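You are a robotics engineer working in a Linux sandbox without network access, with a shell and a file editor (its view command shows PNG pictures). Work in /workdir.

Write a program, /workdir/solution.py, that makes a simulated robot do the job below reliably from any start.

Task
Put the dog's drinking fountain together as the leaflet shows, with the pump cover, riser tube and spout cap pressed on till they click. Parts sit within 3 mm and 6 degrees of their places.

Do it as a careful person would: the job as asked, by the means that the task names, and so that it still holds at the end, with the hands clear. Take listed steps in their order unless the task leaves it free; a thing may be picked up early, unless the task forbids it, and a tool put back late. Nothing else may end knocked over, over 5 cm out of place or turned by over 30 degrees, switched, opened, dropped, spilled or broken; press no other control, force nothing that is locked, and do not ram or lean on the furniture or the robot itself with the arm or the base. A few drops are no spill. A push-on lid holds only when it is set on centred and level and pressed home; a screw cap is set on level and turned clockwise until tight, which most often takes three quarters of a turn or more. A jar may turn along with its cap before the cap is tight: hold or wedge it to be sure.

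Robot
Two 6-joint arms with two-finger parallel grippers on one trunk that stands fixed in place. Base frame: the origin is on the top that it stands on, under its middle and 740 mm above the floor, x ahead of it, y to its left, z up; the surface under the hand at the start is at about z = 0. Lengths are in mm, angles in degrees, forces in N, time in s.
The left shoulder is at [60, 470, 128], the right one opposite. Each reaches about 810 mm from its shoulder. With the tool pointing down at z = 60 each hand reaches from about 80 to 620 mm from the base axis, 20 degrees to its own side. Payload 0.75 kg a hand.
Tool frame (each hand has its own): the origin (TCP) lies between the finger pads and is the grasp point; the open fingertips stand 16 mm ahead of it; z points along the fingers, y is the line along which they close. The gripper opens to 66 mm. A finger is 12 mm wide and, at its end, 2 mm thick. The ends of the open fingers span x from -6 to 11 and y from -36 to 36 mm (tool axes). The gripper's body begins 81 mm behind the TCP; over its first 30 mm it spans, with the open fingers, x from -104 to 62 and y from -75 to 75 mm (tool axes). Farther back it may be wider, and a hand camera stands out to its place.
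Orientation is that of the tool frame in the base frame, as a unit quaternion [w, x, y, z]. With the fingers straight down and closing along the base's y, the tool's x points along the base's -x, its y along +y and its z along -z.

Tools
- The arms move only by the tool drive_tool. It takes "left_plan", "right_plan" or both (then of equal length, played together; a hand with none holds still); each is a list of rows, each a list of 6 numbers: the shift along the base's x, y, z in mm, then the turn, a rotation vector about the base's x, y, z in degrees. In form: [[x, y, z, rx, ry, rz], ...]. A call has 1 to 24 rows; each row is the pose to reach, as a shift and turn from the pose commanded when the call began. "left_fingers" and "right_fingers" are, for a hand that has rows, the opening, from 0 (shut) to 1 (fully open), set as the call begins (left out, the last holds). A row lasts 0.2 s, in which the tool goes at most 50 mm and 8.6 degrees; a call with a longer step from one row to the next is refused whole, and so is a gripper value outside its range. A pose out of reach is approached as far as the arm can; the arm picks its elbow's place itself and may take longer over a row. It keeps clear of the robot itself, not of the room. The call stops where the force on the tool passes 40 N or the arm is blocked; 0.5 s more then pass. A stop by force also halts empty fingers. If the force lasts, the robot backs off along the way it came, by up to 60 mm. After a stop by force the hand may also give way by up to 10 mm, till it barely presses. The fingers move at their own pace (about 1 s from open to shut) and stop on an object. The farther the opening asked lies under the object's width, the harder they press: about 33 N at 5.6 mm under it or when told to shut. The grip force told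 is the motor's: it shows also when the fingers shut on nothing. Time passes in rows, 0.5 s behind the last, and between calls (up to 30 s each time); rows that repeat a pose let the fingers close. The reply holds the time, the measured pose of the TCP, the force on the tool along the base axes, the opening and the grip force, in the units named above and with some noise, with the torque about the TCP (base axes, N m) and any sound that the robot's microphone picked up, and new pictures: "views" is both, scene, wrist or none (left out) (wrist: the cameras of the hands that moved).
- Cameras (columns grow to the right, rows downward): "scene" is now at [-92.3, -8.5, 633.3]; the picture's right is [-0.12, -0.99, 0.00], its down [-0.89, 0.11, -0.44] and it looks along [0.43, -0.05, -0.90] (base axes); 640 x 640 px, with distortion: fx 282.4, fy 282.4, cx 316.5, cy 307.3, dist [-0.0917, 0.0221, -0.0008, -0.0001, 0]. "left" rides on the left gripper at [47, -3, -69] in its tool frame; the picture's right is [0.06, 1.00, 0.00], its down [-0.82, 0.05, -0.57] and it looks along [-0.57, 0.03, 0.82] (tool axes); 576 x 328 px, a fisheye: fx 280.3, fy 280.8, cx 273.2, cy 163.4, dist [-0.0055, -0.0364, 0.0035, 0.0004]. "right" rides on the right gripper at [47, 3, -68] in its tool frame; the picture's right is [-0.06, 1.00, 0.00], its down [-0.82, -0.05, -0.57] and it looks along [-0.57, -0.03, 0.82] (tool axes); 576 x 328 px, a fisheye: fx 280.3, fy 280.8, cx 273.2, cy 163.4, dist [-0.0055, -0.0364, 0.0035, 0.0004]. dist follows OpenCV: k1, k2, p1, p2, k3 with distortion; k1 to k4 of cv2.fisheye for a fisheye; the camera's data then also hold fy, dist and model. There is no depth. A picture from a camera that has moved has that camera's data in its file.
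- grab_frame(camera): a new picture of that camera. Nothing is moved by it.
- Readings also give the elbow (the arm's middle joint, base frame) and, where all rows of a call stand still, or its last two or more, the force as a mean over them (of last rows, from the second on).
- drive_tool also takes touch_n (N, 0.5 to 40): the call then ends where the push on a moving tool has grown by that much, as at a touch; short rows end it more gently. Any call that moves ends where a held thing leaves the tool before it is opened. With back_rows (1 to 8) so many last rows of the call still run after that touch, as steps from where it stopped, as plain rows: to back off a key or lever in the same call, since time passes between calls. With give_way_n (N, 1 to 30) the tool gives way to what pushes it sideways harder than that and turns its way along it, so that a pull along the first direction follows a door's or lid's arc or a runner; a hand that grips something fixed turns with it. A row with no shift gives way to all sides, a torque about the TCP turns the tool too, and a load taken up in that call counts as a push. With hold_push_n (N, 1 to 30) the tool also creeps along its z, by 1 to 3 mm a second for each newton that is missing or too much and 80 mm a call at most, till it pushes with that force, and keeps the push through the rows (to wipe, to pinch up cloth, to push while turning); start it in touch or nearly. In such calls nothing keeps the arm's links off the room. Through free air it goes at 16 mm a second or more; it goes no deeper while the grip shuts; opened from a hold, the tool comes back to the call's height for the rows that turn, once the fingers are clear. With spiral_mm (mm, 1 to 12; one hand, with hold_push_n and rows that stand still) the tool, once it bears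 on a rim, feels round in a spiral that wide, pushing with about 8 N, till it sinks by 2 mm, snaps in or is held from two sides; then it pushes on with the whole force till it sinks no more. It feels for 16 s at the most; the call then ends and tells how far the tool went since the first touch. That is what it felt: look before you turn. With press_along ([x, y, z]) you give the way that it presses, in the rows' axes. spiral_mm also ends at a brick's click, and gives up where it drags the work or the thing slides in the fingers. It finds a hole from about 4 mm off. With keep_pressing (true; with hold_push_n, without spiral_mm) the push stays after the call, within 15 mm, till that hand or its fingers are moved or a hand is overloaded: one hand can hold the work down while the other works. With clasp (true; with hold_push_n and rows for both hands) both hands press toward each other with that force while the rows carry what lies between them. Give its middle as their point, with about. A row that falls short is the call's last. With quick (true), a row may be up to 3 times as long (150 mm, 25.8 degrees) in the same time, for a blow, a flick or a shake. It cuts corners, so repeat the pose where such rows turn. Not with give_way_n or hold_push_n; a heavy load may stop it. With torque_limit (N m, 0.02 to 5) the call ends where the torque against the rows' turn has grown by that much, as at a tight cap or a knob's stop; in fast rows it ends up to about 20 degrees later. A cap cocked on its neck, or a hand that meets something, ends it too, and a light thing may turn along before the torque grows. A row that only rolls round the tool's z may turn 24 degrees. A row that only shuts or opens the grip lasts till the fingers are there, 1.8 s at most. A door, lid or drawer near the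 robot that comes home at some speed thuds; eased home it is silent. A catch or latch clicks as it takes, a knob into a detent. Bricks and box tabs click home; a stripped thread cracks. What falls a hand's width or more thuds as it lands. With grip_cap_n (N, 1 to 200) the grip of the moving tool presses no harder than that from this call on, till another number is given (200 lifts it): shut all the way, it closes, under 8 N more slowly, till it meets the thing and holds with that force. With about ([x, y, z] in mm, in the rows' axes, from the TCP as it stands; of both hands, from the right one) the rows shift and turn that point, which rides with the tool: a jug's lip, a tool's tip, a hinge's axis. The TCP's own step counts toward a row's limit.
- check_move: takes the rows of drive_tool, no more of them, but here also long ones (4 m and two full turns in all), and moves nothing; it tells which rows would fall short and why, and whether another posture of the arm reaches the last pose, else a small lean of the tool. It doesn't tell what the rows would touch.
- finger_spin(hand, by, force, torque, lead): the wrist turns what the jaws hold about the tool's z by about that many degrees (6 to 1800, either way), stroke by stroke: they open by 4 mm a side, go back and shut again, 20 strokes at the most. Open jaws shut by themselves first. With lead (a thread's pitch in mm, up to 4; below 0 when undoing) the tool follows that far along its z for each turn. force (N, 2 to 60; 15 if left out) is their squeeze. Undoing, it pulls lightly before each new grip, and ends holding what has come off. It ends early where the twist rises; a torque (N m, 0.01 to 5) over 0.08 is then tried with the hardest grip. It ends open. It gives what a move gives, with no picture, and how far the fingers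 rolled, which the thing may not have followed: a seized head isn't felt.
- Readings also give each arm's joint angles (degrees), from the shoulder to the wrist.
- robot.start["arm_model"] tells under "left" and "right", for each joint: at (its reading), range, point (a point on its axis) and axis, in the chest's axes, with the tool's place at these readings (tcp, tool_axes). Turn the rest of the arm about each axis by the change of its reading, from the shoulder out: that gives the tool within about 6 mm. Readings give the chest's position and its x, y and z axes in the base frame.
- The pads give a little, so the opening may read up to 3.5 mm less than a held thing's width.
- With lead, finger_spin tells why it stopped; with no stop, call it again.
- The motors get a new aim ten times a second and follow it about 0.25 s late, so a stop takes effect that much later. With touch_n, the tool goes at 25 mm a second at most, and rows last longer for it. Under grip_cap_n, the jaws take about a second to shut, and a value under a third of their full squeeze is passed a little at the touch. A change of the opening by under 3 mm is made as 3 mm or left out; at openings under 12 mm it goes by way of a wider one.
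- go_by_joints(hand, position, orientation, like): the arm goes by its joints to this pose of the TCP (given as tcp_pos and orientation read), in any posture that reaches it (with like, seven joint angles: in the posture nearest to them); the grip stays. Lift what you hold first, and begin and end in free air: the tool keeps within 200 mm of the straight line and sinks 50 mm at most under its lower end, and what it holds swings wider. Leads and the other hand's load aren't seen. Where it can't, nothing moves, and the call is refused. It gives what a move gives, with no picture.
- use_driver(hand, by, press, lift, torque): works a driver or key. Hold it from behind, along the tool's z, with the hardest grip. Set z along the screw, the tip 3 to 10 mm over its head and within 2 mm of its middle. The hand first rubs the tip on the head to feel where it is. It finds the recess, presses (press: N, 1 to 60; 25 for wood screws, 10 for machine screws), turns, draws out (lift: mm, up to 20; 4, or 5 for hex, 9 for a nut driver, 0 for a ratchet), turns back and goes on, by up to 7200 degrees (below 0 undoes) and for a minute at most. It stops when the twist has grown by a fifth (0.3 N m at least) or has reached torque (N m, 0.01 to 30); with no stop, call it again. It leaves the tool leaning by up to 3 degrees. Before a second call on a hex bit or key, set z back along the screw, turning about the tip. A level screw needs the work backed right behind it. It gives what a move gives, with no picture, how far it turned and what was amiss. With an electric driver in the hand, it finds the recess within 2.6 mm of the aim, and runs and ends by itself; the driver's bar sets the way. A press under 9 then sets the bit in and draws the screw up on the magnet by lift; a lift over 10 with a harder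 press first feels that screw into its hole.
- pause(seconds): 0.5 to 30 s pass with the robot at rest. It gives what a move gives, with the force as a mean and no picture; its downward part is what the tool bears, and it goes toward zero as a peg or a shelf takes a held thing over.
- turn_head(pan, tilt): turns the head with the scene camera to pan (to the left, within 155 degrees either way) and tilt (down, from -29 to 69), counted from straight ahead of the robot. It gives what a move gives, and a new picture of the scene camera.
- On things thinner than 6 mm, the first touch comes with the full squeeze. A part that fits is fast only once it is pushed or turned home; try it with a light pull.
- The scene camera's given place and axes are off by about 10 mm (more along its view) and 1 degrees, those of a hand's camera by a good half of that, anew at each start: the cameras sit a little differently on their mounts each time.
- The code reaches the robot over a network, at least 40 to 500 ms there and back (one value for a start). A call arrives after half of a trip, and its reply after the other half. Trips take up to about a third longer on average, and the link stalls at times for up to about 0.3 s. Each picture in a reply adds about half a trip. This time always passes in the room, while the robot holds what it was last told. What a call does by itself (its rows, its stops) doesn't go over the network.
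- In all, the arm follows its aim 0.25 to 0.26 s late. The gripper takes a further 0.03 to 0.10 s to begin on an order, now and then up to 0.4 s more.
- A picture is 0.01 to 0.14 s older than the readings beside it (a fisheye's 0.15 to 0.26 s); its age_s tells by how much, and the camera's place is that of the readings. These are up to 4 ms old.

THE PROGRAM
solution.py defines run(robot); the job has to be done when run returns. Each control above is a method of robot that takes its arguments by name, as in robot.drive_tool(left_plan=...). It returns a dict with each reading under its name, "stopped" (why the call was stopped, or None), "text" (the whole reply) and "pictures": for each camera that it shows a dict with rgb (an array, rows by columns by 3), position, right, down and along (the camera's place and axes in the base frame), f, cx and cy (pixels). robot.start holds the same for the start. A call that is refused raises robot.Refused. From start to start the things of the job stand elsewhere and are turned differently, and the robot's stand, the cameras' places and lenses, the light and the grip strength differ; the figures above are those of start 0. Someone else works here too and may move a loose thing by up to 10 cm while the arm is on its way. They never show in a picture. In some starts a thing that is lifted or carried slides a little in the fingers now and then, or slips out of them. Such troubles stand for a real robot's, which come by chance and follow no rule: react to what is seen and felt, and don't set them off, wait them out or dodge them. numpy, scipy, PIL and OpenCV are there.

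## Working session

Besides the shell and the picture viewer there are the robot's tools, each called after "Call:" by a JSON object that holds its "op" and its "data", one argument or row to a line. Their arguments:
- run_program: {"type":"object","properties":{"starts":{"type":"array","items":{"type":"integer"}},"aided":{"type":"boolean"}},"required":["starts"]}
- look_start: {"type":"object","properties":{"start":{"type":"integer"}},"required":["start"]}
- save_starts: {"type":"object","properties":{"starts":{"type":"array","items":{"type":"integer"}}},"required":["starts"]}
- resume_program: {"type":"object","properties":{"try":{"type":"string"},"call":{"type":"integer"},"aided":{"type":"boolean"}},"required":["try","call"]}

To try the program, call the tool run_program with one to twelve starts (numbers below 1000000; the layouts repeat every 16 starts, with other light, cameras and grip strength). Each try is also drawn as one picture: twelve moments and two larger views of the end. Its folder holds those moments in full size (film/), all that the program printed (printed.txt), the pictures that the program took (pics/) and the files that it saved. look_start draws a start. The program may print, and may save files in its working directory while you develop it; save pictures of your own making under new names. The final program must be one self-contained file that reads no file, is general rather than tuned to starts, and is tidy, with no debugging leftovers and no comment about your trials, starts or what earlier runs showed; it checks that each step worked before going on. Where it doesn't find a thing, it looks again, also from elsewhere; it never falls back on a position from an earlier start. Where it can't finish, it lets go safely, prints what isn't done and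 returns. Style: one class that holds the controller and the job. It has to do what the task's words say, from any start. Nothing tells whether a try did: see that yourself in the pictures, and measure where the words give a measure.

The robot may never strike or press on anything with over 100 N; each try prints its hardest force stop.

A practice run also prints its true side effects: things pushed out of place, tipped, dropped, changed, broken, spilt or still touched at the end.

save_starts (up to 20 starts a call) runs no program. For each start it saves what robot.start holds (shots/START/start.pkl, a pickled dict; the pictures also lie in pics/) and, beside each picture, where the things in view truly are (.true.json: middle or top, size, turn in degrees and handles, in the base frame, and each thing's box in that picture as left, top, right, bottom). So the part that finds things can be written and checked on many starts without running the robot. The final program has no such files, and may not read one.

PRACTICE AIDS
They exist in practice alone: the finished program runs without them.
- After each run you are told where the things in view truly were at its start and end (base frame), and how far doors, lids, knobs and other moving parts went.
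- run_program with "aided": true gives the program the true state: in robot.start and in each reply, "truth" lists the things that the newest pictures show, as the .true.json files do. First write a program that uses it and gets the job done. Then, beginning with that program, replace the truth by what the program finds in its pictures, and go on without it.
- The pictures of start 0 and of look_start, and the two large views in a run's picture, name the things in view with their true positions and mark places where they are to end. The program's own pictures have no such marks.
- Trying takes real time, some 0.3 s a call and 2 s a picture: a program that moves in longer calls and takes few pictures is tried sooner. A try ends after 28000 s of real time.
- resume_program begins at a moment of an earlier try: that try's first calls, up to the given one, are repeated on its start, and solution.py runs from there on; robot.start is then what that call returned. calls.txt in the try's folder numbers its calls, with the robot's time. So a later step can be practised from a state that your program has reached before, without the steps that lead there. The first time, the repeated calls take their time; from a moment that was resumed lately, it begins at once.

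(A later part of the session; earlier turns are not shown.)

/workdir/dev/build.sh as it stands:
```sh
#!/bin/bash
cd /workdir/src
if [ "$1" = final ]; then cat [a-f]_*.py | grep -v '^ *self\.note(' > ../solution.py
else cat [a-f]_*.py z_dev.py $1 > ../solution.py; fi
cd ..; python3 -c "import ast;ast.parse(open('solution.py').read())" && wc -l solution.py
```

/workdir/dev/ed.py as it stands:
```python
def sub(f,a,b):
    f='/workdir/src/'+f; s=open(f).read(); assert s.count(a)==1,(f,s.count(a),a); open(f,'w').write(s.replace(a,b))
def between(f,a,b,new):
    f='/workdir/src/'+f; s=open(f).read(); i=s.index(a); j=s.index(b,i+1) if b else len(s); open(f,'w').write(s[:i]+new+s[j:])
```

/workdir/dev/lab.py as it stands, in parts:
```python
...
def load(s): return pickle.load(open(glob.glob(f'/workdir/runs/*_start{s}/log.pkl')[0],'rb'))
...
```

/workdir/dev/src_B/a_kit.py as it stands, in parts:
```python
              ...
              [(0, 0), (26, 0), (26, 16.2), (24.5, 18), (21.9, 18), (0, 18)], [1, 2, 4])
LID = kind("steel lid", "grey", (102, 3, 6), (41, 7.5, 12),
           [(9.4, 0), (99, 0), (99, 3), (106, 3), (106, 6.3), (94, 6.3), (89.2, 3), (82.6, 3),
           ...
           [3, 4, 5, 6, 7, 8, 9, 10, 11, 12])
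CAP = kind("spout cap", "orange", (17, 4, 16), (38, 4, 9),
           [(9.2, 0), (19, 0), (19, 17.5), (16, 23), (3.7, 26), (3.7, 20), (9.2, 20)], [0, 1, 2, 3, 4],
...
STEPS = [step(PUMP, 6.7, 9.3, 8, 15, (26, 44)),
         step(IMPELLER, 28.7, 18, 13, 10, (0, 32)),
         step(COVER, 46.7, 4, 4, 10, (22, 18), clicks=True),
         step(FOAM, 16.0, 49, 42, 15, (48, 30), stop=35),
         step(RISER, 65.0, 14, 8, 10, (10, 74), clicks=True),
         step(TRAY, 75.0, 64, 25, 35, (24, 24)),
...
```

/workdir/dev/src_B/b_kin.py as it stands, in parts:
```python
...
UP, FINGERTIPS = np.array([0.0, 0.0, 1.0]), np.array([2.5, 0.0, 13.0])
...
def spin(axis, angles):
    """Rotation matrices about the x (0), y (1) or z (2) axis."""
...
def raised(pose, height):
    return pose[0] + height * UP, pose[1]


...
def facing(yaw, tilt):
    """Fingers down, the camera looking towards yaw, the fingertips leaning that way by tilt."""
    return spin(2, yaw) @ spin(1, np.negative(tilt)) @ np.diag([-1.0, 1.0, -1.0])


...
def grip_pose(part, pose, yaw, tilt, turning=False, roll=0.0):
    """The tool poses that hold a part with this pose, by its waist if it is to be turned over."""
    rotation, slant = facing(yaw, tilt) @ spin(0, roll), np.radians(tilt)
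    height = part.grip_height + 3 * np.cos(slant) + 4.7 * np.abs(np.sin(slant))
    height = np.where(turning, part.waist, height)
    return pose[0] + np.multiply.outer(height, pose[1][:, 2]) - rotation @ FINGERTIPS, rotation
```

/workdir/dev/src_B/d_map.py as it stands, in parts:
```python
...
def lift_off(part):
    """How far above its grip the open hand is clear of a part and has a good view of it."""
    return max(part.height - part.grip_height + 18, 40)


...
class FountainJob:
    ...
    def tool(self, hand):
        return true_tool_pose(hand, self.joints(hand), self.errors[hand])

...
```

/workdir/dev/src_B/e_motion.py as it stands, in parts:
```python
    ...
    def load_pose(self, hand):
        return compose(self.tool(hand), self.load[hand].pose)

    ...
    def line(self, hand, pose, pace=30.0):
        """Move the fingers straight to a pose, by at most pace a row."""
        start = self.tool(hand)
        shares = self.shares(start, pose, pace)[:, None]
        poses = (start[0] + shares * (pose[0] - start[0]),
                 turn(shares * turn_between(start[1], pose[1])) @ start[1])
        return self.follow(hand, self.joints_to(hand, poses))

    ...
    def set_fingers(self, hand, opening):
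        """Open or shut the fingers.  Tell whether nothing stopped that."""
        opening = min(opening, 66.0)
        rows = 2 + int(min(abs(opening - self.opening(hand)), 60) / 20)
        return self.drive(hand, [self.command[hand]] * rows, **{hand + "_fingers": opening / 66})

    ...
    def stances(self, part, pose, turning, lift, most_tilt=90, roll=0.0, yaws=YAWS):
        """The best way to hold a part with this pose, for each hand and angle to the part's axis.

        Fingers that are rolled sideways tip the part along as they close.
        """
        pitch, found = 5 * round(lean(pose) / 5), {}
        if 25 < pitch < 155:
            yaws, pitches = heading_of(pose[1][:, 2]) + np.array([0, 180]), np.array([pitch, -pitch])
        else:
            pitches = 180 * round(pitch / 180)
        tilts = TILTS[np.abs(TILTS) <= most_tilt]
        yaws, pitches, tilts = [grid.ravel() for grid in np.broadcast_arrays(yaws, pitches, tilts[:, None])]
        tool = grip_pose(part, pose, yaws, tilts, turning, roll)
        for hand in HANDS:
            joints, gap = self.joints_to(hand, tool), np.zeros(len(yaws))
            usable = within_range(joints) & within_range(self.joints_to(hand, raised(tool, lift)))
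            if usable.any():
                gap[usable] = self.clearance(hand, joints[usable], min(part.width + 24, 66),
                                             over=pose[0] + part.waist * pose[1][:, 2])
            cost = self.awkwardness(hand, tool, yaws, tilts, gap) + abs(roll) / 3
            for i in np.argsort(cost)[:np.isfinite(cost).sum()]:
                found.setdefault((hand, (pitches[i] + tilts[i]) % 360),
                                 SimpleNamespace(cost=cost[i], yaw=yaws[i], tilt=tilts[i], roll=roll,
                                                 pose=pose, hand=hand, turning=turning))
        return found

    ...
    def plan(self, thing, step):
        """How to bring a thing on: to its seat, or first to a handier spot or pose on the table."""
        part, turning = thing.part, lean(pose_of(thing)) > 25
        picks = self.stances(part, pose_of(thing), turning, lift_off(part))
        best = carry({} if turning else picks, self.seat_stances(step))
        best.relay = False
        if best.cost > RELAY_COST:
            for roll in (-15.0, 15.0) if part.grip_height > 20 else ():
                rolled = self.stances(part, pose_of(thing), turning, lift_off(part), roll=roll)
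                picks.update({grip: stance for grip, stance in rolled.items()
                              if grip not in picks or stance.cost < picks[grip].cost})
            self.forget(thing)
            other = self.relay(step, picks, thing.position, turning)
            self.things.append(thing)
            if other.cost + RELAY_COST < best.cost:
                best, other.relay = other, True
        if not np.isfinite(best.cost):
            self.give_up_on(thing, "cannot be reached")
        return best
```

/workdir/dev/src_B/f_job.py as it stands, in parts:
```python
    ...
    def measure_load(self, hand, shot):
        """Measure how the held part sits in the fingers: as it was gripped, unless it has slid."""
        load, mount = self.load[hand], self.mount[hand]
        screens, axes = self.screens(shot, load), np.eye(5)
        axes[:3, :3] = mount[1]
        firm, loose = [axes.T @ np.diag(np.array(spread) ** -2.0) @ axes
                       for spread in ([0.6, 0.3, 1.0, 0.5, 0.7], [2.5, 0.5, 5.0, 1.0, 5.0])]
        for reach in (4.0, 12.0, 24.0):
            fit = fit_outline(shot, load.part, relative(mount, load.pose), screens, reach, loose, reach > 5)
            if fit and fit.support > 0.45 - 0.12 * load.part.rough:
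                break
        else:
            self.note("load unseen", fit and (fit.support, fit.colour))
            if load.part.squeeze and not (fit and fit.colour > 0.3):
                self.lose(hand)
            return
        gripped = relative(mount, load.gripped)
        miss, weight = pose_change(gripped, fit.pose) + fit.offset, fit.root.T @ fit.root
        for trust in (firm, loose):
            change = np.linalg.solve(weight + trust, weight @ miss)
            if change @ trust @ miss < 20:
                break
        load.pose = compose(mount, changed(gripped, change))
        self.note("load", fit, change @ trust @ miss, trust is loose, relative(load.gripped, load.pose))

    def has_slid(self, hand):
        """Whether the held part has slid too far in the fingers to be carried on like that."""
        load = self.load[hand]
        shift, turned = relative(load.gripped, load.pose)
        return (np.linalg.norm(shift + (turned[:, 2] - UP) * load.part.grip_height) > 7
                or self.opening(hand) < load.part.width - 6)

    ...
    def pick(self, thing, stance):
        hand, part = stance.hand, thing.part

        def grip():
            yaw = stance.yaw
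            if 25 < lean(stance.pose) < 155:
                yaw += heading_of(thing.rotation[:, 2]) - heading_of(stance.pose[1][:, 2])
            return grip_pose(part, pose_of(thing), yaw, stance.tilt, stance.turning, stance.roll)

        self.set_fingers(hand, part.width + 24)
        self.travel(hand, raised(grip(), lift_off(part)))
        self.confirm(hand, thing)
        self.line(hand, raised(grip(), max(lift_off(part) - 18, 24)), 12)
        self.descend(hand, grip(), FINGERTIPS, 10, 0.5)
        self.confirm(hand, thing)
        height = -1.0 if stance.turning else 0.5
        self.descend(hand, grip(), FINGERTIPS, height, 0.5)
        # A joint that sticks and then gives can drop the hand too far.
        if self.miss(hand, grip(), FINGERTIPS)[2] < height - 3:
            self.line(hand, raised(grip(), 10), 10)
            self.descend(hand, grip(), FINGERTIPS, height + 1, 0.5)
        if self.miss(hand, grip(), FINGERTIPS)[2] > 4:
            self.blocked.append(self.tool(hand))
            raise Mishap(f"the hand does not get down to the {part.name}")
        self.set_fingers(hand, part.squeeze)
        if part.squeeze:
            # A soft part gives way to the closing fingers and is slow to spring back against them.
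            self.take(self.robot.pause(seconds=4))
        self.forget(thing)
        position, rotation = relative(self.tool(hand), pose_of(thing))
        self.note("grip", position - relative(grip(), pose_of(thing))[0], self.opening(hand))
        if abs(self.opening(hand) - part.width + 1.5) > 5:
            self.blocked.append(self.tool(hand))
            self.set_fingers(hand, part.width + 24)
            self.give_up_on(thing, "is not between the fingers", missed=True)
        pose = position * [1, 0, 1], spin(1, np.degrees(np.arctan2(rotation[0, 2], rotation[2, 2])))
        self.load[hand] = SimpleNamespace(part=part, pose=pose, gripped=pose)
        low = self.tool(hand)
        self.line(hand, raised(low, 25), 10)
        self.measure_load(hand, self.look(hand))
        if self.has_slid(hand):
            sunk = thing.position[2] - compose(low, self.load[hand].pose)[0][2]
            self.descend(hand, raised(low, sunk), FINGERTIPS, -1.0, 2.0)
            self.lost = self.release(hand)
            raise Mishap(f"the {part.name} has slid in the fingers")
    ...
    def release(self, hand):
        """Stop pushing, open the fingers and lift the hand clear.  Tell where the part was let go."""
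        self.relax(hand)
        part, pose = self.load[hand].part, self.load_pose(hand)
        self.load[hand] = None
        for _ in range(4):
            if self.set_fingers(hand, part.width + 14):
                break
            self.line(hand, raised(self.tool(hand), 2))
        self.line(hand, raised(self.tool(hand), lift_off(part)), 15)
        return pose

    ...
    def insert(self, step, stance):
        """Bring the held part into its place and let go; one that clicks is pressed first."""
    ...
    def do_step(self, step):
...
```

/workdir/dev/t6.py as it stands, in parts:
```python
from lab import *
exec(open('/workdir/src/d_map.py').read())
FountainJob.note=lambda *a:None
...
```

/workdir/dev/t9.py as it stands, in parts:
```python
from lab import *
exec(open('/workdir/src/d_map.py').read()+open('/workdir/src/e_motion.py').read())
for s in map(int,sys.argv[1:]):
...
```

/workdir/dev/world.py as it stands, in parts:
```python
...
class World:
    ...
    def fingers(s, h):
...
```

```bash
cd /workdir; sed -n 1,140p src/c_vision.py; ls runs/02[1-9]_*/state_* runs/030_*/state_* | wc -l; for d in runs/030_* runs/021_*; do echo -n "$d "; grep -m1 "state .* foam" $d/mylog.txt; done
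```

```text
# ----------------------------------------------------------------------------- pictures


def project(lens, points):
    """The pixels of points given in the camera's frame."""
    x, y, z = np.moveaxis(points, -1, 0)
    k = lens["dist"]
    if lens["model"] == "fisheye":
        radius = np.hypot(x, y) + 1e-9
        angle = np.minimum(np.arctan2(radius, z), 1.45)
        a2 = angle * angle
        gain = angle * (1 + a2 * (k[0] + a2 * (k[1] + a2 * (k[2] + a2 * k[3])))) / radius
        x, y = x * gain, y * gain
    else:
        z = np.maximum(z, 0.5 * np.hypot(x, y) + 1e-9)
        x, y = x / z, y / z
        r2 = x * x + y * y
        gain = 1 + r2 * (k[0] + r2 * (k[1] + r2 * k[4]))
        x, y = (x * gain + 2 * k[2] * x * y + k[3] * (r2 + 2 * x * x),
                y * gain + 2 * k[3] * x * y + k[2] * (r2 + 2 * y * y))
    return np.stack([lens["f"] * x + lens["cx"], lens["fy"] * y + lens["cy"]], -1)


def sample(image, pixels):
    """The values of an image at pixels (..., 2); zero outside it."""
    grid = pixels.reshape(-1, pixels.shape[-2], 2).astype(np.float32)
    values = cv2.remap(image, grid, None, cv2.INTER_LINEAR)
    return values.reshape(pixels.shape[:-1] + image.shape[2:])


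def tone_of(rgb):
    """A picture smoothed and with its shadows lifted, for finding edges."""
    return cv2.GaussianBlur(16 * np.sqrt(rgb.astype(np.float32) + 4), (0, 0), 0.8)


def colours_of(rgb, view):
    """A mask for each colour of the kit; greys are judged against the wood near them."""
    smooth = cv2.GaussianBlur(rgb.astype(np.float32), (0, 0), 0.9)
    warm = np.log((smooth[..., 0] + 8) / (smooth[..., 1] + 8))
    cool = np.log((smooth[..., 2] + 8) / (smooth[..., 1] + 8))
    light = smooth.max(2)
    wood = (view > 0) & (warm > 0.08) & (warm < 0.33) & (cool < -0.16) & (cool > -0.45)
    usual = np.median(light[wood if wood.sum() > 500 else view > 0])
    nearby = [cv2.blur((values * wood).astype(np.float32), (61, 61)) for values in (light, 1)]
    light = light / ((nearby[0] + 0.08 * usual) / (nearby[1] + 0.08))
    plain = (np.abs(warm + 0.04) < 0.17) & (np.abs(cool - 0.04) < 0.17) & (cool - warm > -0.17)
    masks = {"blue": (warm < -0.25) & (cool > 0.12),
             "green": (warm < -0.13) & (warm + cool < -0.3) & (cool < -0.08),
             "yellow": (cool < -0.48) & (warm > -0.08) & (warm < 0.3),
             "red": (warm > 0.5) & (cool > -0.33),
             "orange": (warm > 0.36) & (cool < -0.48),
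             "white": plain & (light > 1.25),
             "grey": plain & (light > 0.42) & (light < 2.0),
             "black": plain & (light < 0.6)}
    return {name: 255 * mask.astype(np.uint8) for name, mask in masks.items()}


def normals_at(lens, points, tangents):
    """The pixels of points on curves, and the curves' normals in the picture."""
    pixels = project(lens, points)
    along = unit(project(lens, points + 0.1 * tangents) - pixels)
    return pixels, along[:, ::-1] * [-1, 1]


def nearest_edges(tone, pixels, normals, reach, rising=False):
    """How far along its normal each pixel's most likely edge lies, and how strong it is."""
    steps = np.arange(-reach - 1, reach + 1.01, 0.5)
    line = pixels[:, None] + normals[:, None] * steps[:, None]
    side = (normals[:, ::-1] * [-1.5, 1.5])[:, None]
    values = sum(sample(tone, line + k * side) for k in (-1, 0, 1)) / 3
    change = values[:, 3:-1] - values[:, 1:-3]
    slope = np.maximum(change.sum(2), 0) / 1.7 if rising else np.linalg.norm(change, axis=2)
    steps = steps[3:-3]
    before, here, after = slope[:, :-2], slope[:, 1:-1], slope[:, 2:]
    peak = (here >= before) & (here > after) & (here > 3)
    merit = peak * np.sqrt(here) * np.exp(-0.5 * (steps / (0.6 * reach)) ** 2)
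    best = np.arange(len(pixels)), merit.argmax(1)
    bend = np.minimum(before[best] - 2 * here[best] + after[best], -1e-6)
    offset = steps[best[1]] + np.clip(0.25 * (before[best] - after[best]) / bend, -0.5, 0.5)
    return offset, here[best] * peak[best]


def finger_edges(opening):
    """Points and tangents of the outline of both fingers, in the tool frame."""
    points, tangents = [], []
    for side in (1, -1):
        corners = (FINGER + [0, opening / 2, 0]) * [1, side, 1]
        for i, shares in ((0, np.linspace(0.1, 0.97, 30)), (2, np.linspace(0.2, 0.8, 8)),
                          (3, np.linspace(0.04, 0.8, 30))):
            edge = corners[i + 1] - corners[i]
            points.append(corners[i] + shares[:, None] * edge)
            tangents.append(np.tile(side * unit(edge), (len(shares), 1)))
    return np.vstack(points), np.vstack(tangents)


def fit_mount(lens, tone, mount, opening):
    """Where a hand's camera sits on the tool, from the outline of the dark fingers."""
    points, tangents = finger_edges(opening)

    def seen_from(change):
        position, rotation = compose(mount, (change[:3], turn(change[3:])))
        return normals_at(lens, (points - position) @ rotation, tangents @ rotation)

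    across = np.stack(np.meshgrid(*[np.arange(-16.0, 16.1)] * 2, [0.0]), -1).reshape(-1, 1, 3)
    normals, grey, best = seen_from(np.zeros(6))[1], tone.max(2), (-np.inf, None)
    for depth in range(-39, 40, 3):
        shifts = across + [0, 0, depth]
        pixels = project(lens, (points - mount[0]) @ mount[1] - shifts)
        contrast = sample(grey, pixels + 4 * normals) - sample(grey, pixels - 4 * normals)
        merit = np.clip(contrast, -40, 40).mean(1)
        if merit.max() > best[0]:
            best = merit.max(), shifts[merit.argmax(), 0]
    change, spread = np.r_[best[1], 0, 0, 0], np.array([5, 5, 12, 0.5, 0.5, 0.5])
    for reach in (8, 6, 4, 3, 2, 2, 2):
        pixels, normals = seen_from(change)
        offset, strength = nearest_edges(tone, pixels, normals, reach, rising=True)
        slopes = np.stack([((seen_from(change + 0.01 * step)[0] - pixels) * normals).sum(1) * 100
                           for step in np.eye(6)], 1)
        weight = 2 * np.minimum(strength / 10, 1) / (1 + (3 * offset / reach) ** 2)
        change = change + np.linalg.solve((slopes.T * weight) @ slopes + np.diag(spread ** -2),
                                          (slopes.T * weight) @ offset - change / spread ** 2)
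    return compose(mount, (change[:3], turn(change[3:])))


def open_view(lens, shape, mount, opening):
    """A mask of the pixels that show the room: inside the lens and clear of the fingers."""
    mask = np.zeros(shape[:2], np.uint8)
    if mount is None:
        mask[4:-4, 4:-4] = 1
        return mask
    cv2.circle(mask, (shape[1] // 2, shape[0] // 2), round(0.475 * shape[1]), 1, -1)
    for side in (1, -1):
        corners = ((FINGER + [0, opening / 2, 0]) * [1, side, 1] - mount[0]) @ mount[1]
        flat = corners[:, :2] / np.maximum(corners[:, 2:], 5)
        hull = cv2.convexHull(flat.astype(np.float32))[:, 0]
        ring = np.vstack([np.linspace(a, b, 24) for a, b in zip(hull, np.roll(hull, -1, 0))])
        cv2.fillPoly(mask, [project(lens, np.c_[ring, np.ones(len(ring))]).round().astype(int)], 0)
    return cv2.erode(mask, np.ones((7, 7), np.uint8), borderValue=0)


205
runs/030_start2002 [259] state 259 foam sleeve
runs/030_start2101 [207] state 207 foam sleeve
runs/030_start3055 [196] state 196 foam sleeve
runs/030_start4000 [302] state 302 foam sleeve
runs/030_start4101 [246] state 246 foam sleeve
runs/030_start4202 [186] state 186 foam sleeve
runs/030_start4303 [208] state 208 foam sleeve
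runs/030_start4404 [224] state 224 foam sleeve
runs/030_start4505 [234] state 234 foam sleeve
runs/030_start4606 [233] state 233 foam sleeve
runs/021_start2002 runs/021_start2004 [227] state 227 foam sleeve
runs/021_start2101 [292] state 292 foam sleeve
runs/021_start2203 [164] state 164 foam sleeve
runs/021_start2307 [215] state 215 foam sleeve
runs/021_start2409 [242] state 242 foam sleeve
runs/021_start2512 [211] state 211 foam sleeve
runs/021_start2618 [175] state 175 foam sleeve
runs/021_start2721 [175] state 175 foam sleeve
runs/021_start2830 [208] state 208 foam sleeve
runs/021_start2941 [259] state 259 foam sleeve
runs/021_start3055 [196] state 196 foam sleeve
```

```bash
cd /workdir; cat dev/ed.py; python3 - <<'EOF'
import sys; sys.path.insert(0,'dev')
from ed import sub, between
A='src/a_kit.py'
between(A,'def kind(','BASIN = kind(','''def hold(width, height, beside=0.0, squeeze=0.0, loose=14.0):
    """A way to grip a part.

    width: the part's, between the fingers.  height: that of the fingertips on it.
    beside: how far from its axis they close.  squeeze: the opening to ask for.
    loose: how much wider than the part they open to let it go.
    """
    return SimpleNamespace(width=width, height=height, beside=beside, squeeze=squeeze, loose=loose)


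def kind(name, colour, core, carrying, turning, profile, creases, rough=0.1, lying=(90,)):
    """A kind of part.

    core: radius, bottom and top of the cylinder that shows its colour.
    carrying: the hold that keeps it upright; turning: the one at its waist, to turn it over by.
    profile: its section as (radius, height) corners; creases: those that show as edges.
    rough: how far its radius may look off.  lying: the pitches at which it may lie on its side.
    """
    profile = np.array(profile, float)
    rests = [(0, 0), (180, 0)] + [(pitch, heading) for pitch in lying for heading in range(0, 360, 15)]
    return SimpleNamespace(name=name, colour=colour, core=core, profile=profile, creases=creases,
                           holds={False: carrying, True: turning}, waist=turning.height, rough=rough,
                           radius=profile[:, 0].max(), height=profile[:, 1].max(),
                           wide=profile[:, 0].max() > 50, rests=rests)


''')
EOF
sed -n 15,60p src/a_kit.py
```

```text
def sub(f,a,b):
    f='/workdir/src/'+f; s=open(f).read(); assert s.count(a)==1,(f,s.count(a),a); open(f,'w').write(s.replace(a,b))
def between(f,a,b,new):
    f='/workdir/src/'+f; s=open(f).read(); i=s.index(a); j=s.index(b,i+1) if b else len(s); open(f,'w').write(s[:i]+new+s[j:])

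# ---------------------------------------------------------------------------- the kit


def kind(name, colour, core, grip, profile, creases, rough=0.1, squeeze=0.0, lying=(90,)):
    """A kind of part.

    core: radius, bottom and top of the cylinder that shows its colour.
    grip: its width, the height of the fingertips on it, and its waist, to turn it over by.
    profile: its section as (radius, height) corners; creases: those that show as edges.
    rough: how far its radius may look off.  squeeze: the opening to ask for when gripping it.
    lying: the pitches at which it may lie on its side.
    """
    profile = np.array(profile, float)
    rests = [(0, 0), (180, 0)] + [(pitch, heading) for pitch in lying for heading in range(0, 360, 15)]
    return SimpleNamespace(name=name, colour=colour, core=core, profile=profile, creases=creases,
                           width=grip[0], grip_height=grip[1], waist=grip[2], rough=rough,
                           squeeze=squeeze, radius=profile[:, 0].max(), height=profile[:, 1].max(),
                           wide=profile[:, 0].max() > 50, rests=rests)


BASIN = kind("basin", "blue", (95, 25, 95), (0, 0, 0),
             [(0, 0), (98, 0), (106, 104), (100.7, 104), (99.3, 74.7), (92.2, 74.7), (83.8, 5.7),
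              (24.9, 5.7), (24.9, 14.5), (21.9, 14.5), (20.8, 11), (20.8, 5.7), (0, 5.7)],
             [2, 3, 4, 5, 6, 8, 9])
# The basin as it shows when its inside is covered.
RIM = kind("basin", "blue", BASIN.core, (0, 0, 0),
           [(0, 0), (98, 0), (106, 104), (100.7, 104), (0, 104)], [2, 3])
PUMP = kind("pump", "black", (18, 8, 36), (40, 25, 21),
            [(0, 0), (20, 0), (20, 27), (20, 29), (20, 40), (16.2, 40), (16.2, 43), (15.2, 44),
             (13.6, 44), (13.6, 40), (9, 40), (7.5, 38.5), (7.5, 20), (0, 20)],
            [1, 2, 3, 4, 6, 8, 10, 11], lying=(90, 141))
IMPELLER = kind("impeller", "red", (10, 21, 29), (23, 22, 24),
                [(0, 0), (6.5, 0), (6.5, 18), (12, 18), (11.7, 30.4), (3, 32), (0, 32)],
                [1, 3, 4], rough=0.8, lying=(74, 90))
COVER = kind("pump cover", "grey", (17, 5, 16), (40, 4, 8),
             [(16.3, 0), (20, 0), (20, 16), (18, 18), (6, 18), (6, 31), (5, 32), (3.7, 32),
              (3.7, 15), (16.3, 15)],
             [0, 1, 2, 3, 4, 7], lying=(90, 135))
FOAM = kind("foam sleeve", "yellow", (27, 6, 26), (58, 10, 15),
            [(21, 0), (29, 0), (29, 30), (22, 30), (21, 28)], [0, 1, 2, 3], rough=0.6, squeeze=55.0)
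RISER = kind("riser tube", "white", (7, 12, 60), (18, 36, 37),
             [(6, 0), (9.1, 0), (9.1, 72.5), (7.5, 74), (6, 74)], [0, 1, 2, 4])
TRAY = kind("filter tray", "white", (93, 5, 11), (32, 13, 18),
            [(9.5, 0), (97, 0), (97, 11), (16, 11), (16, 24), (9.5, 24)], [1, 2, 4, 5])
FILTER = kind("carbon filter", "green", (25, 4, 14), (52, 7.5, 9),Traceback (most recent call last):
  File "<stdin>", line 4, in <module>
  File "/workdir/dev/ed.py", line 4, in between
    f='/workdir/src/'+f; s=open(f).read(); i=s.index(a); j=s.index(b,i+1) if b else len(s); open(f,'w').write(s[:i]+new+s[j:])
                           ~~~~^^^
FileNotFoundError: [Errno 2] No such file or directory: '/workdir/src/src/a_kit.py'
```

```bash
cd /workdir; diff -rq src dev/src_B; python3 - <<'EOF'
import sys; sys.path.insert(0,'dev')
from ed import sub, between
A='a_kit.py'
between(A,'def kind(','BASIN = kind(','''def hold(width, height, beside=0.0, squeeze=0.0, loose=14.0):
    """A way to grip a part.

    width: the part's, between the fingers.  height: that of the fingertips on it.
    beside: how far from its axis they close.  squeeze: the opening to ask for.
    loose: how much wider than the part they open to let it go.
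    """
    return SimpleNamespace(width=width, height=height, beside=beside, squeeze=squeeze, loose=loose)


def kind(name, colour, core, holds, profile, creases, rough=0.1, lying=(90,)):
    """A kind of part.

    core: radius, bottom and top of the cylinder that shows its colour.
    holds: the one to carry it upright by, and the one at its waist, to turn it over by.
    profile: its section as (radius, height) corners; creases: those that show as edges.
    rough: how far its radius may look off.  lying: the pitches at which it may lie on its side.
    """
    profile = np.array(profile, float)
    rests = [(0, 0), (180, 0)] + [(pitch, heading) for pitch in lying for heading in range(0, 360, 15)]
    return SimpleNamespace(name=name, colour=colour, core=core, profile=profile, creases=creases,
                           holds=dict(zip((False, True), holds)), waist=holds[1].height, rough=rough,
                           radius=profile[:, 0].max(), height=profile[:, 1].max(),
                           wide=profile[:, 0].max() > 50, rests=rests)


''')
sub(A,'(95, 25, 95), (0, 0, 0),','(95, 25, 95), (hold(0, 0), hold(0, 0)),')
sub(A,'BASIN.core, (0, 0, 0),','BASIN.core, (hold(0, 0), hold(0, 0)),')
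sub(A,'(40, 25, 21),','(hold(40, 25), hold(40, 21)),')
sub(A,'(23, 22, 24),','(hold(23, 22), hold(23, 24)),')
sub(A,'(40, 4, 8),','(hold(40, 4), hold(40, 8)),')
sub(A,'''FOAM = kind("foam sleeve", "yellow", (27, 6, 26), (58, 10, 15),
            [(21, 0), (29, 0), (29, 30), (22, 30), (21, 28)], [0, 1, 2, 3], rough=0.6, squeeze=55.0)''',
'''# The foam is carried by its wall, so that it stays round.
FOAM = kind("foam sleeve", "yellow", (27, 6, 26), (hold(8, 21, beside=25, loose=8), hold(58, 15, squeeze=55)),
            [(21, 0), (29, 0), (29, 30), (22, 30), (21, 28)], [0, 1, 2, 3], rough=0.6)''')
sub(A,'(18, 36, 37),','(hold(18, 36), hold(18, 37)),')
sub(A,'(32, 13, 18),','(hold(32, 13), hold(32, 18)),')
sub(A,'(52, 7.5, 9),','(hold(52, 7.5), hold(52, 9)),')
sub(A,'(41, 7.5, 12),','(hold(41, 7.5), hold(41, 12)),')
sub(A,'(38, 4, 9),','(hold(38, 4), hold(38, 9)),')
sub(A,'(48, 30), stop=35)','(48, 30), stop=33)')
B='b_kin.py'
between(B,'    rotation, slant = facing(yaw, tilt) @ spin(0, roll)',None,'''    grip, rotation, slant = part.holds[turning], facing(yaw, tilt) @ spin(0, roll), np.radians(tilt)
    height = grip.height + (not turning) * (3 * np.cos(slant) + 4.7 * np.abs(np.sin(slant)))
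    tips = pose[0] + np.multiply.outer(height, pose[1][:, 2])
    return tips - rotation @ (FINGERTIPS + [0, grip.beside, 0]), rotation


''')
sub('d_map.py','part.height - part.grip_height + 18','part.height - part.holds[False].height + 18')
E='e_motion.py'
sub(E,'min(part.width + 24, 66),','min(part.holds[turning].width + 24, 66),')
sub(E,'if part.grip_height > 20 else','if part.waist > 20 else')
F='f_job.py'
sub(F,'if load.part.squeeze and not','if load.hold.squeeze and not')
sub(F,'* load.part.grip_height) > 7','* load.hold.height) > 7')
sub(F,'< load.part.width - 6)','< load.hold.width - 6)')
sub(F,'        hand, part = stance.hand, thing.part\n','        hand, part, held = stance.hand, thing.part, thing.part.holds[stance.turning]\n')
sub(F,'        self.set_fingers(hand, part.width + 24)\n        self.travel','        self.set_fingers(hand, held.width + 24)\n        self.travel')
sub(F,'''        self.set_fingers(hand, part.squeeze)
        if part.squeeze:''','''        self.set_fingers(hand, held.squeeze)
        if held.squeeze:''')
sub(F,'- part.width + 1.5) > 5','- held.width + 1.5) > 5')
sub(F,'            self.set_fingers(hand, part.width + 24)\n','            self.set_fingers(hand, held.width + 24)\n')
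sub(F,'''        pose = position * [1, 0, 1], spin(1, np.degrees(np.arctan2(rotation[0, 2], rotation[2, 2])))
        self.load[hand] = SimpleNamespace(part=part, pose=pose, gripped=pose)''','''        position[1] = held.beside
        pose = position, spin(1, np.degrees(np.arctan2(rotation[0, 2], rotation[2, 2])))
        self.load[hand] = SimpleNamespace(part=part, hold=held, pose=pose, gripped=pose)''')
sub(F,'''        part, pose = self.load[hand].part, self.load_pose(hand)
''','''        load, pose = self.load[hand], self.load_pose(hand)
''')
sub(F,'self.set_fingers(hand, part.width + 14)','self.set_fingers(hand, load.hold.width + load.hold.loose)')
sub(F,'self.line(hand, raised(self.tool(hand), lift_off(part)), 15)\n        return pose','self.line(hand, raised(self.tool(hand), lift_off(load.part)), 15)\n        return pose')
EOF
diff -r dev/src_B src | grep -c '^>' ; tail -c 700 src/b_kin.py | cat -A | tail -5; head -3 src/c_vision.py; grep -n "\.width\|grip_height\|\.squeeze" src/*.py dev/play.py | cut -c1-160
```

```text
52
    height = grip.height + (not turning) * (3 * np.cos(slant) + 4.7 * np.abs(np.sin(slant)))$
    tips = pose[0] + np.multiply.outer(height, pose[1][:, 2])$
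    return tips - rotation @ (FINGERTIPS + [0, grip.beside, 0]), rotation$
$
$
# ----------------------------------------------------------------------------- pictures


src/e_motion.py:345:                gap[usable] = self.clearance(hand, joints[usable], min(part.holds[turning].width + 24, 66),
src/f_job.py:155:            if load.hold.squeeze and not (fit and fit.colour > 0.3):
src/f_job.py:172:                or self.opening(hand) < load.hold.width - 6)
src/f_job.py:189:        self.set_fingers(hand, held.width + 24)
src/f_job.py:204:        self.set_fingers(hand, held.squeeze)
src/f_job.py:205:        if held.squeeze:
src/f_job.py:211:        if abs(self.opening(hand) - held.width + 1.5) > 5:
src/f_job.py:213:            self.set_fingers(hand, held.width + 24)
src/f_job.py:241:            if self.set_fingers(hand, load.hold.width + load.hold.loose):
```

```bash
cd /workdir; cat > /tmp/x_foam.py <<'EOF'

_RESUME = ("030_start4303", 208)


def _MAIN(job):
    job.do_step(STEPS[3])
EOF
dev/build.sh /tmp/x_foam.py
```

```text
2037 solution.py
```

Call:
{"op": "resume_program", "data": {
  "try": "030_start4303",
  "call": 208,
  "aided": true
}}

```text
start 4303: the program ran to its end; ended at 3267 s after 1417 calls; force stops 0; side effects: ft foam on the floor; picture: runs/031_start4303/film.png
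truly, at the start (base frame, mm): fountain basin middle [285.0, -90.0, 52.0], turned -90.0 degrees; fountain pump middle [251.0, 97.0, 22.0], turned 116.0 degrees; pump impeller middle [144.0, 213.0, 16.0], turned 12.0 degrees; foam sleeve middle [414.0, 127.0, 15.0], turned -54.0 degrees; filter tray middle [497.0, 307.0, 12.0], turned -160.0 degrees; carbon filter middle [109.0, -80.0, 9.0], turned -179.0 degrees; carbon filter middle [221.0, -267.0, 9.0], turned 72.0 degrees; steel lid middle [359.0, -491.0, 10.0], turned -157.0 degrees; pump cover middle [435.0, -94.0, 16.0], turned 145.0 degrees; riser tube middle [358.0, -229.0, 37.0], turned -79.0 degrees; spout cap middle [137.0, 91.0, 13.0], turned -34.0 degrees; leaflet middle [589.0, -102.0, 133.0], turned -94.0 degrees
truly, at the end (base frame, mm): fountain basin middle [285.0, -90.0, 52.0], turned -90.0 degrees; fountain pump middle [285.0, -90.0, 29.0], turned 121.0 degrees; filter tray middle [497.0, 307.0, 12.0], turned -160.0 degrees; carbon filter middle [109.0, -80.0, 9.0], turned -179.0 degrees; carbon filter middle [221.0, -267.0, 9.0], turned 72.0 degrees; steel lid middle [359.0, -491.0, 10.0], turned -157.0 degrees; pump cover middle [285.0, -90.0, 63.0], turned 39.0 degrees; riser tube middle [358.0, -229.0, 37.0], turned -79.0 degrees; spout cap middle [137.0, 91.0, 13.0], turned -34.0 degrees
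Trouble with the foam sleeve: the foam sleeve slipped out of the fingers.
Trouble with the foam sleeve: the foam sleeve slipped out of the fingers.
Trouble with the foam sleeve: the foam sleeve slipped out of the fingers.
Trouble with the foam sleeve: the foam sleeve slipped out of the fingers.
Trouble with the foam sleeve: the foam sleeve slipped out of the fingers.
Trouble with the foam sleeve: the foam sleeve slipped out of the fingers.
Trouble with the foam sleeve: the foam sleeve slipped out of the fingers.
Trouble with the foam sleeve: the foam sleeve is nowhere to be seen.
Trouble with the foam sleeve: the foam sleeve is nowhere to be seen.
Trouble with the foam sleeve: the foam sleeve is nowhere to be seen.
Trouble with the foam sleeve: the foam sleeve is nowhere to be seen.
Trouble with the foam sleeve: the foam sleeve is nowhere to be seen.
Trouble with the foam sleeve: the foam sleeve is nowhere to be seen.
Trouble with the foam sleeve: the foam sleeve is nowhere to be seen.
Trouble with the foam sleeve: the foam sleeve is nowhere to be seen.
Trouble with the foam sleeve: the foam sleeve is nowhere to be seen.
Trouble with the foam sleeve: the foam sleeve is nowhere to be seen.
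Trouble with the foam sleeve: the foam sleeve is nowhere to be seen.
Trouble with the foam sleeve: the foam sleeve is nowhere to be seen.
Trouble with the foam sleeve: the foam sleeve is nowhere to be seen.
e 2027, in run
    _MAIN(job)
    ~~~~~^^^^^
  File "solution.py", line 2037, in _MAIN
    job.do_step(STEPS[3])
    ~~~~~~~~~~~^^^^^^^^^^
  File "solution.py", line 1890, in do_step
    raise Mishap(f"the {step.part.name} could not be fitted")
<run_path>.Mishap: the foam sleeve could not be fitted
```

```bash
cd /workdir; head -60 runs/031_start4303/mylog.txt | cut -c1-230; python3 - <<'EOF'
import pickle
s,c=pickle.load(open('runs/031_start4303/log.pkl','rb'))
for i,(n,kw,r) in enumerate(c[:30]):
    print(i+1,n,{k:v for k,v in kw.items() if 'plan' not in k},r.get('left_opening'),r.get('left_grip_force'),r.get('right_opening'),r.get('right_grip_force'),r.get('stopped'))
EOF
```

```text
[0] plan foam sleeve left tilts 0.0 0.0 yaws 315 290 roll 0.0 cost 3.27 relay [168.  32.   0.] lean 0
[16] grip [-0.4 -0.  -1.8] 3.1
[17] MISHAP the foam sleeve slipped out of the fingers
[26]   !! drive_tool {'heard': 'thud'}
[36] inspect [412.1 133.5   0. ] foam sleeve NONE true [248.4 473.7  -0.    0. ] []
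[49] inspect [244. 472.   0.] foam sleeve mid [244.2 474.2  15. ] lean 0.0 head 0.0 true [248.4 473.7  -0.    0. ] [((19.4), 0, 0), ((15.8), 180, 0), ((3.2), 90, -15), ((2.2), 90, 0)]
[49] plan foam sleeve left tilts 0.0 0.0 yaws 0 290 roll 0.0 cost 3.27 relay [168.  32.   0.] lean 0
[61] grip [-1.9  0.3 -1.2] 3.4
[62] MISHAP the foam sleeve slipped out of the fingers
[70]   !! drive_tool {'heard': 'thud'}
[80] inspect [247. 473.   0.] foam sleeve mid [248.3 474.   15. ] lean 0.0 head 0.0 true [252.5 473.7  -0.    0. ] [((18.3), 0, 0), ((16.5), 180, 0)]
[80] plan foam sleeve left tilts 0.0 0.0 yaws 0 290 roll 0.0 cost 3.27 relay [168.  32.   0.] lean 0
[92] grip [-2.3  0.3 -2.7] 3.4
[93] MISHAP the foam sleeve slipped out of the fingers
[101]   !! drive_tool {'heard': 'thud'}
[111] inspect [249.7 473.3   0. ] foam sleeve mid [249.1 476.5  15. ] lean 0.0 head 0.0 true [253.5 475.7  -0.    0. ] [((19.0), 0, 0), ((14.9), 180, 0)]
[111] plan foam sleeve left tilts 0.0 0.0 yaws 0 290 roll 0.0 cost 3.27 relay [168.  32.   0.] lean 0
[123] grip [-2.   0.6 -1.8] 3.4
[124] MISHAP the foam sleeve slipped out of the fingers
[132]   !! drive_tool {'heard': 'thud'}
[142] inspect [250.6 475.1   0. ] foam sleeve mid [250.4 473.4  15. ] lean 0.0 head 0.0 true [254.5 472.6  -0.    0. ] [((19.0), 0, 0), ((15.3), 180, 0), ((1.9), 90, -150)]
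[142] plan foam sleeve left tilts 0.0 0.0 yaws 0 290 roll 0.0 cost 3.27 relay [168.  32.   0.] lean 0
[153] grip [-4.8 -0.3 -1.3] 3.4
[155] MISHAP the foam sleeve slipped out of the fingers
[163]   !! drive_tool {'heard': 'thud'}
[173] inspect [248.  473.5   0. ] foam sleeve mid [247.5 475.4  15. ] lean 0.0 head 0.0 true [251.5 474.7  -0.    0. ] [((19.6), 0, 0), ((16.5), 180, 0)]
[173] plan foam sleeve left tilts 0.0 0.0 yaws 0 290 roll 0.0 cost 3.27 relay [168.  32.   0.] lean 0
[185] grip [-2.5  0.4  0. ] 3.1
[186] MISHAP the foam sleeve slipped out of the fingers
[194]   !! drive_tool {'heard': 'thud'}
[204] inspect [247.7 474.4   0. ] foam sleeve mid [249.3 474.1  15. ] lean 0.0 head 0.0 true [253.5 473.7  -0.    0. ] [((18.4), 0, 0), ((15.2), 180, 0)]
[204] plan foam sleeve left tilts 0.0 0.0 yaws 0 290 roll 0.0 cost 3.27 relay [168.  32.   0.] lean 0
[215] grip [-3.3  0.2 -1. ] 3.4
[216] MISHAP the foam sleeve slipped out of the fingers
[224]   !! drive_tool {'heard': 'thud, thud'}
[234] inspect [250.7 474.3   0. ] foam sleeve NONE true [252.5 493.7 182.    0. ] []
[290] inspect [287.5 -87.3   5.7] foam sleeve NONE true [252.5 493.7 182.    0. ] []
[300] inspect [496.3 312.1  11. ] foam sleeve NONE true [252.5 493.7 182.    0. ] []
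[310] inspect [ 364.4 -488.5    3.2] foam sleeve NONE true [252.5 493.7 182.    0. ] []
[310] MISHAP the foam sleeve is nowhere to be seen
[326] inspect [250.7 474.3   0. ] foam sleeve NONE true [252.5 493.7 182.    0. ] []
[382] inspect [287.5 -87.3   5.7] foam sleeve NONE true [252.5 493.7 182.    0. ] []
[392] inspect [496.3 312.1  11. ] foam sleeve NONE true [252.5 493.7 182.    0. ] []
[402] inspect [ 364.4 -488.5    3.2] foam sleeve NONE true [252.5 493.7 182.    0. ] []
[402] MISHAP the foam sleeve is nowhere to be seen
[417] inspect [250.7 474.3   0. ] foam sleeve NONE true [252.5 493.7 182.    0. ] []
[475] inspect [287.5 -87.3   5.7] foam sleeve NONE true [252.5 493.7 182.    0. ] []
[485] inspect [496.3 312.1  11. ] foam sleeve NONE true [252.5 493.7 182.    0. ] []
[497] inspect [ 364.4 -488.6    3.2] foam sleeve NONE true [252.5 493.7 182.    0. ] []
[497] MISHAP the foam sleeve is nowhere to be seen
[513] inspect [250.7 474.3   0. ] foam sleeve NONE true [252.5 493.6 182.    0. ] []
[570] inspect [287.5 -87.4   5.7] foam sleeve NONE true [252.5 493.6 182.    0. ] []
[580] inspect [496.3 312.1  11. ] foam sleeve NONE true [252.5 493.6 182.    0. ] []
[590] inspect [ 364.4 -488.6    3.2] foam sleeve NONE true [252.5 493.6 182.    0. ] []
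[590] MISHAP the foam sleeve is nowhere to be seen
[605] inspect [250.7 474.3   0. ] foam sleeve NONE true [252.5 493.6 182.    0. ] []
[660] inspect [287.5 -87.4   5.7] foam sleeve NONE true [252.5 493.6 182.    0. ] []
[670] inspect [496.3 312.2  11. ] foam sleeve NONE true [252.5 493.6 182.    0. ] []
[680] inspect [ 364.5 -488.6    3.2] foam sleeve NONE true [252.5 493.6 182.    0. ] []
[680] MISHAP the foam sleeve is nowhere to be seen
1 drive_tool {'left_fingers': 0.48484848484848486} 32.5 0.0 53.6 0.1 None
2 drive_tool {} 32.5 0.1 53.6 0.0 None
3 drive_tool {} 32.5 0.0 53.6 0.1 None
4 drive_tool {} 32.5 0.1 53.6 0.0 None
5 drive_tool {} 32.5 0.0 53.6 0.1 None
6 drive_tool {} 32.5 0.0 53.6 0.1 None
7 drive_tool {'views': 'wrist'} 32.5 0.0 53.6 0.1 None
8 drive_tool {} 32.5 0.1 53.6 0.1 None
9 drive_tool {} 32.5 0.1 53.6 0.1 None
10 drive_tool {} 32.5 0.1 53.6 0.1 None
11 drive_tool {} 32.5 0.1 53.6 0.1 None
12 drive_tool {'views': 'wrist'} 32.5 0.0 53.6 0.1 None
13 drive_tool {} 32.5 0.0 53.6 0.0 None
14 drive_tool {} 32.5 0.0 53.6 0.1 None
15 drive_tool {} 32.5 0.1 53.6 0.0 None
16 drive_tool {'left_fingers': 0.0} 3.1 33.3 53.6 0.0 None
17 drive_tool {} 3.1 32.7 53.6 0.0 None
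18 drive_tool {} 3.1 32.8 53.6 0.2 None
19 drive_tool {} 3.1 33.3 53.6 0.1 None
20 drive_tool {'right_fingers': 1.0} 3.1 32.8 65.7 0.1 None
21 drive_tool {} 3.1 33.1 65.7 0.0 None
22 drive_tool {} 3.1 33.0 65.7 0.0 None
23 drive_tool {} 3.1 33.2 65.7 0.0 None
24 drive_tool {} 3.1 33.1 65.7 0.1 None
25 drive_tool {'views': 'wrist'} 3.1 33.2 65.7 0.0 None
26 drive_tool {'left_fingers': 1.0} 65.4 0.1 65.7 0.0 None
27 drive_tool {} 65.4 0.1 65.7 0.2 None
28 drive_tool {} 65.4 0.0 65.7 0.0 None
29 drive_tool {} 65.4 0.1 65.7 0.1 None
30 drive_tool {} 65.4 0.0 65.7 0.0 None
```

View /workdir/runs/031_start4303/film.png

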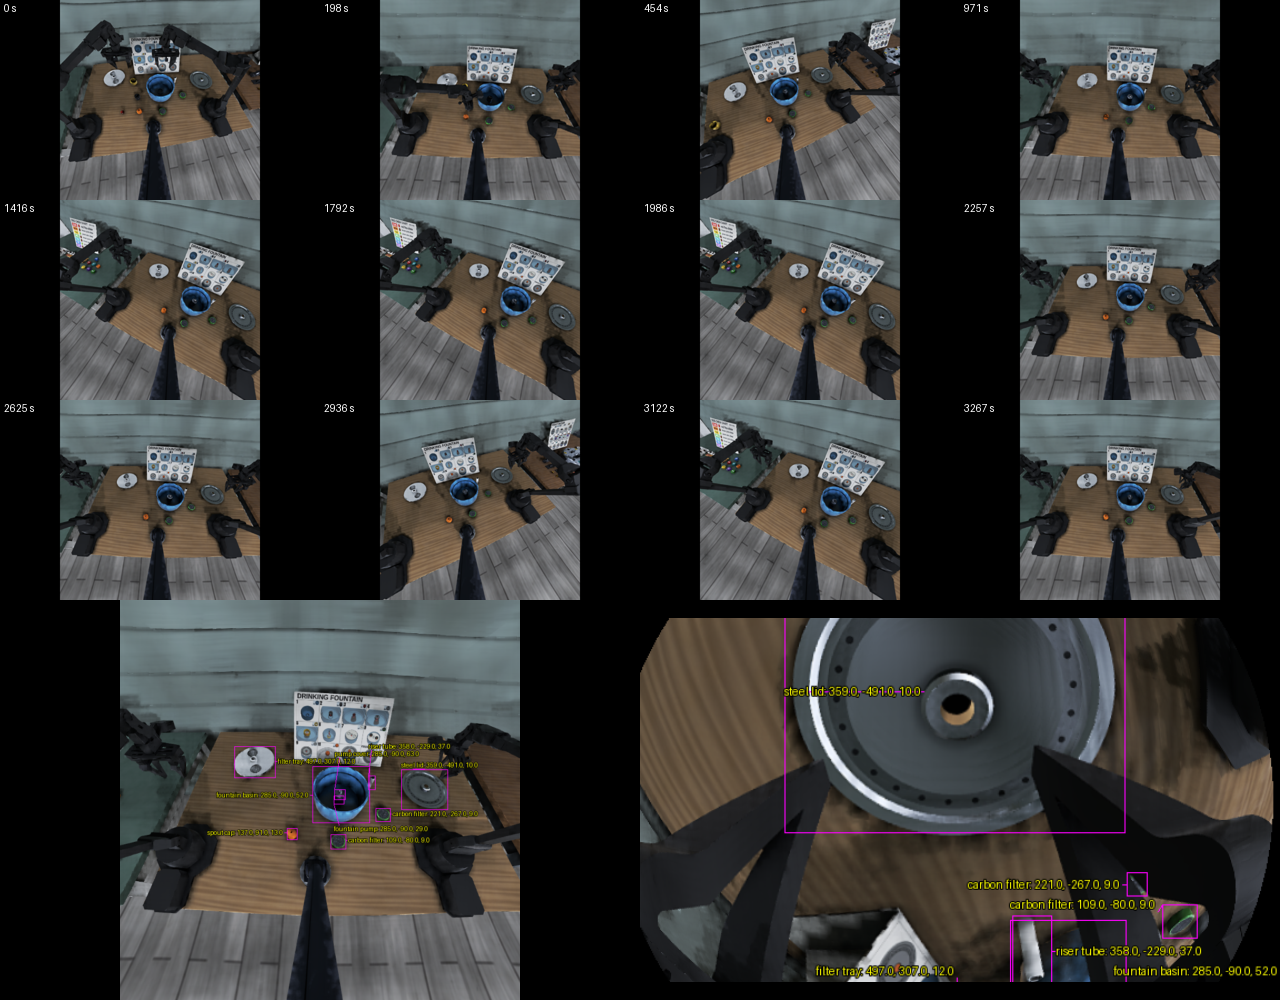

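```bash
cd /workdir; python3 - <<'EOF'
import pickle,glob,numpy as np
for d in sorted(glob.glob('runs/030_*'))+sorted(glob.glob('runs/021_*')):
    try: s,c=pickle.load(open(d+'/log.pkl','rb'))
    except Exception as e: print(d,e); continue
    out=[]
    for h in('left','right'):
        o=np.array([(r[h+'_opening'],r[h+'_grip_force']) for n,k,r in c if h+'_opening' in r])
        f=o[(o[:,1]>15)&(o[:,0]>10),1]; sm=o[o[:,0]<6]
        out.append((h,'force',round(float(np.median(f)),1) if len(f) else None,'small',sorted(set(np.round(sm[:,0],1).tolist()))[:8]))
    print(d[5:],out)
    del c
EOF
grep -n "def do_step" -A16 src/f_job.py
```

```text
030_start2002 [('left', 'force', 33.0, 'small', []), ('right', 'force', 32.9, 'small', [0.0])]
030_start2101 [('left', 'force', 33.0, 'small', []), ('right', 'force', 32.9, 'small', [0.0])]
030_start3055 [('left', 'force', 33.0, 'small', []), ('right', 'force', 32.9, 'small', [0.0])]
030_start4000 [('left', 'force', 32.9, 'small', [0.0]), ('right', 'force', 33.0, 'small', [0.0])]
030_start4101 [('left', 'force', 33.0, 'small', []), ('right', 'force', 32.9, 'small', [0.0])]
030_start4202 [('left', 'force', 26.9, 'small', []), ('right', 'force', 27.0, 'small', [0.0])]
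030_start4303 [('left', 'force', 32.8, 'small', []), ('right', 'force', 32.8, 'small', [0.0])]
030_start4404 [('left', 'force', 32.9, 'small', []), ('right', 'force', 32.8, 'small', [0.0])]
030_start4505 [('left', 'force', 33.0, 'small', []), ('right', 'force', 32.9, 'small', [0.0])]
030_start4606 [('left', 'force', 32.9, 'small', [0.0]), ('right', 'force', 32.9, 'small', [])]
021_start2002 [('left', 'force', None, 'small', []), ('right', 'force', None, 'small', [])]
runs/021_start2004 [Errno 2] No such file or directory: 'runs/021_start2004/log.pkl'
runs/021_start2101 [Errno 2] No such file or directory: 'runs/021_start2101/log.pkl'
runs/021_start2203 [Errno 2] No such file or directory: 'runs/021_start2203/log.pkl'
runs/021_start2307 [Errno 2] No such file or directory: 'runs/021_start2307/log.pkl'
runs/021_start2409 [Errno 2] No such file or directory: 'runs/021_start2409/log.pkl'
runs/021_start2512 [Errno 2] No such file or directory: 'runs/021_start2512/log.pkl'
runs/021_start2618 [Errno 2] No such file or directory: 'runs/021_start2618/log.pkl'
runs/021_start2721 [Errno 2] No such file or directory: 'runs/021_start2721/log.pkl'
runs/021_start2830 [Errno 2] No such file or directory: 'runs/021_start2830/log.pkl'
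runs/021_start2941 [Errno 2] No such file or directory: 'runs/021_start2941/log.pkl'
runs/021_start3055 [Errno 2] No such file or directory: 'runs/021_start3055/log.pkl'
417:    def do_step(self, step):
418-        troubled = self.fallen = False
419-        self.missed, self.misfits, self.blocked = [], [], []
420-        for _ in range(ATTEMPTS):
421-            try:
422-                if troubled:
423-                    self.recover()
424-                troubled = False
425-                if self.fit_part(step):
426-                    return
427-            except self.troubles as mishap:
428-                print(f"Trouble with the {step.part.name}: {mishap}.")
429-                self.note("MISHAP", mishap)
430-                troubled = True
431-        raise Mishap(f"the {step.part.name} could not be fitted")
432-
433-    def withdraw(self):
```

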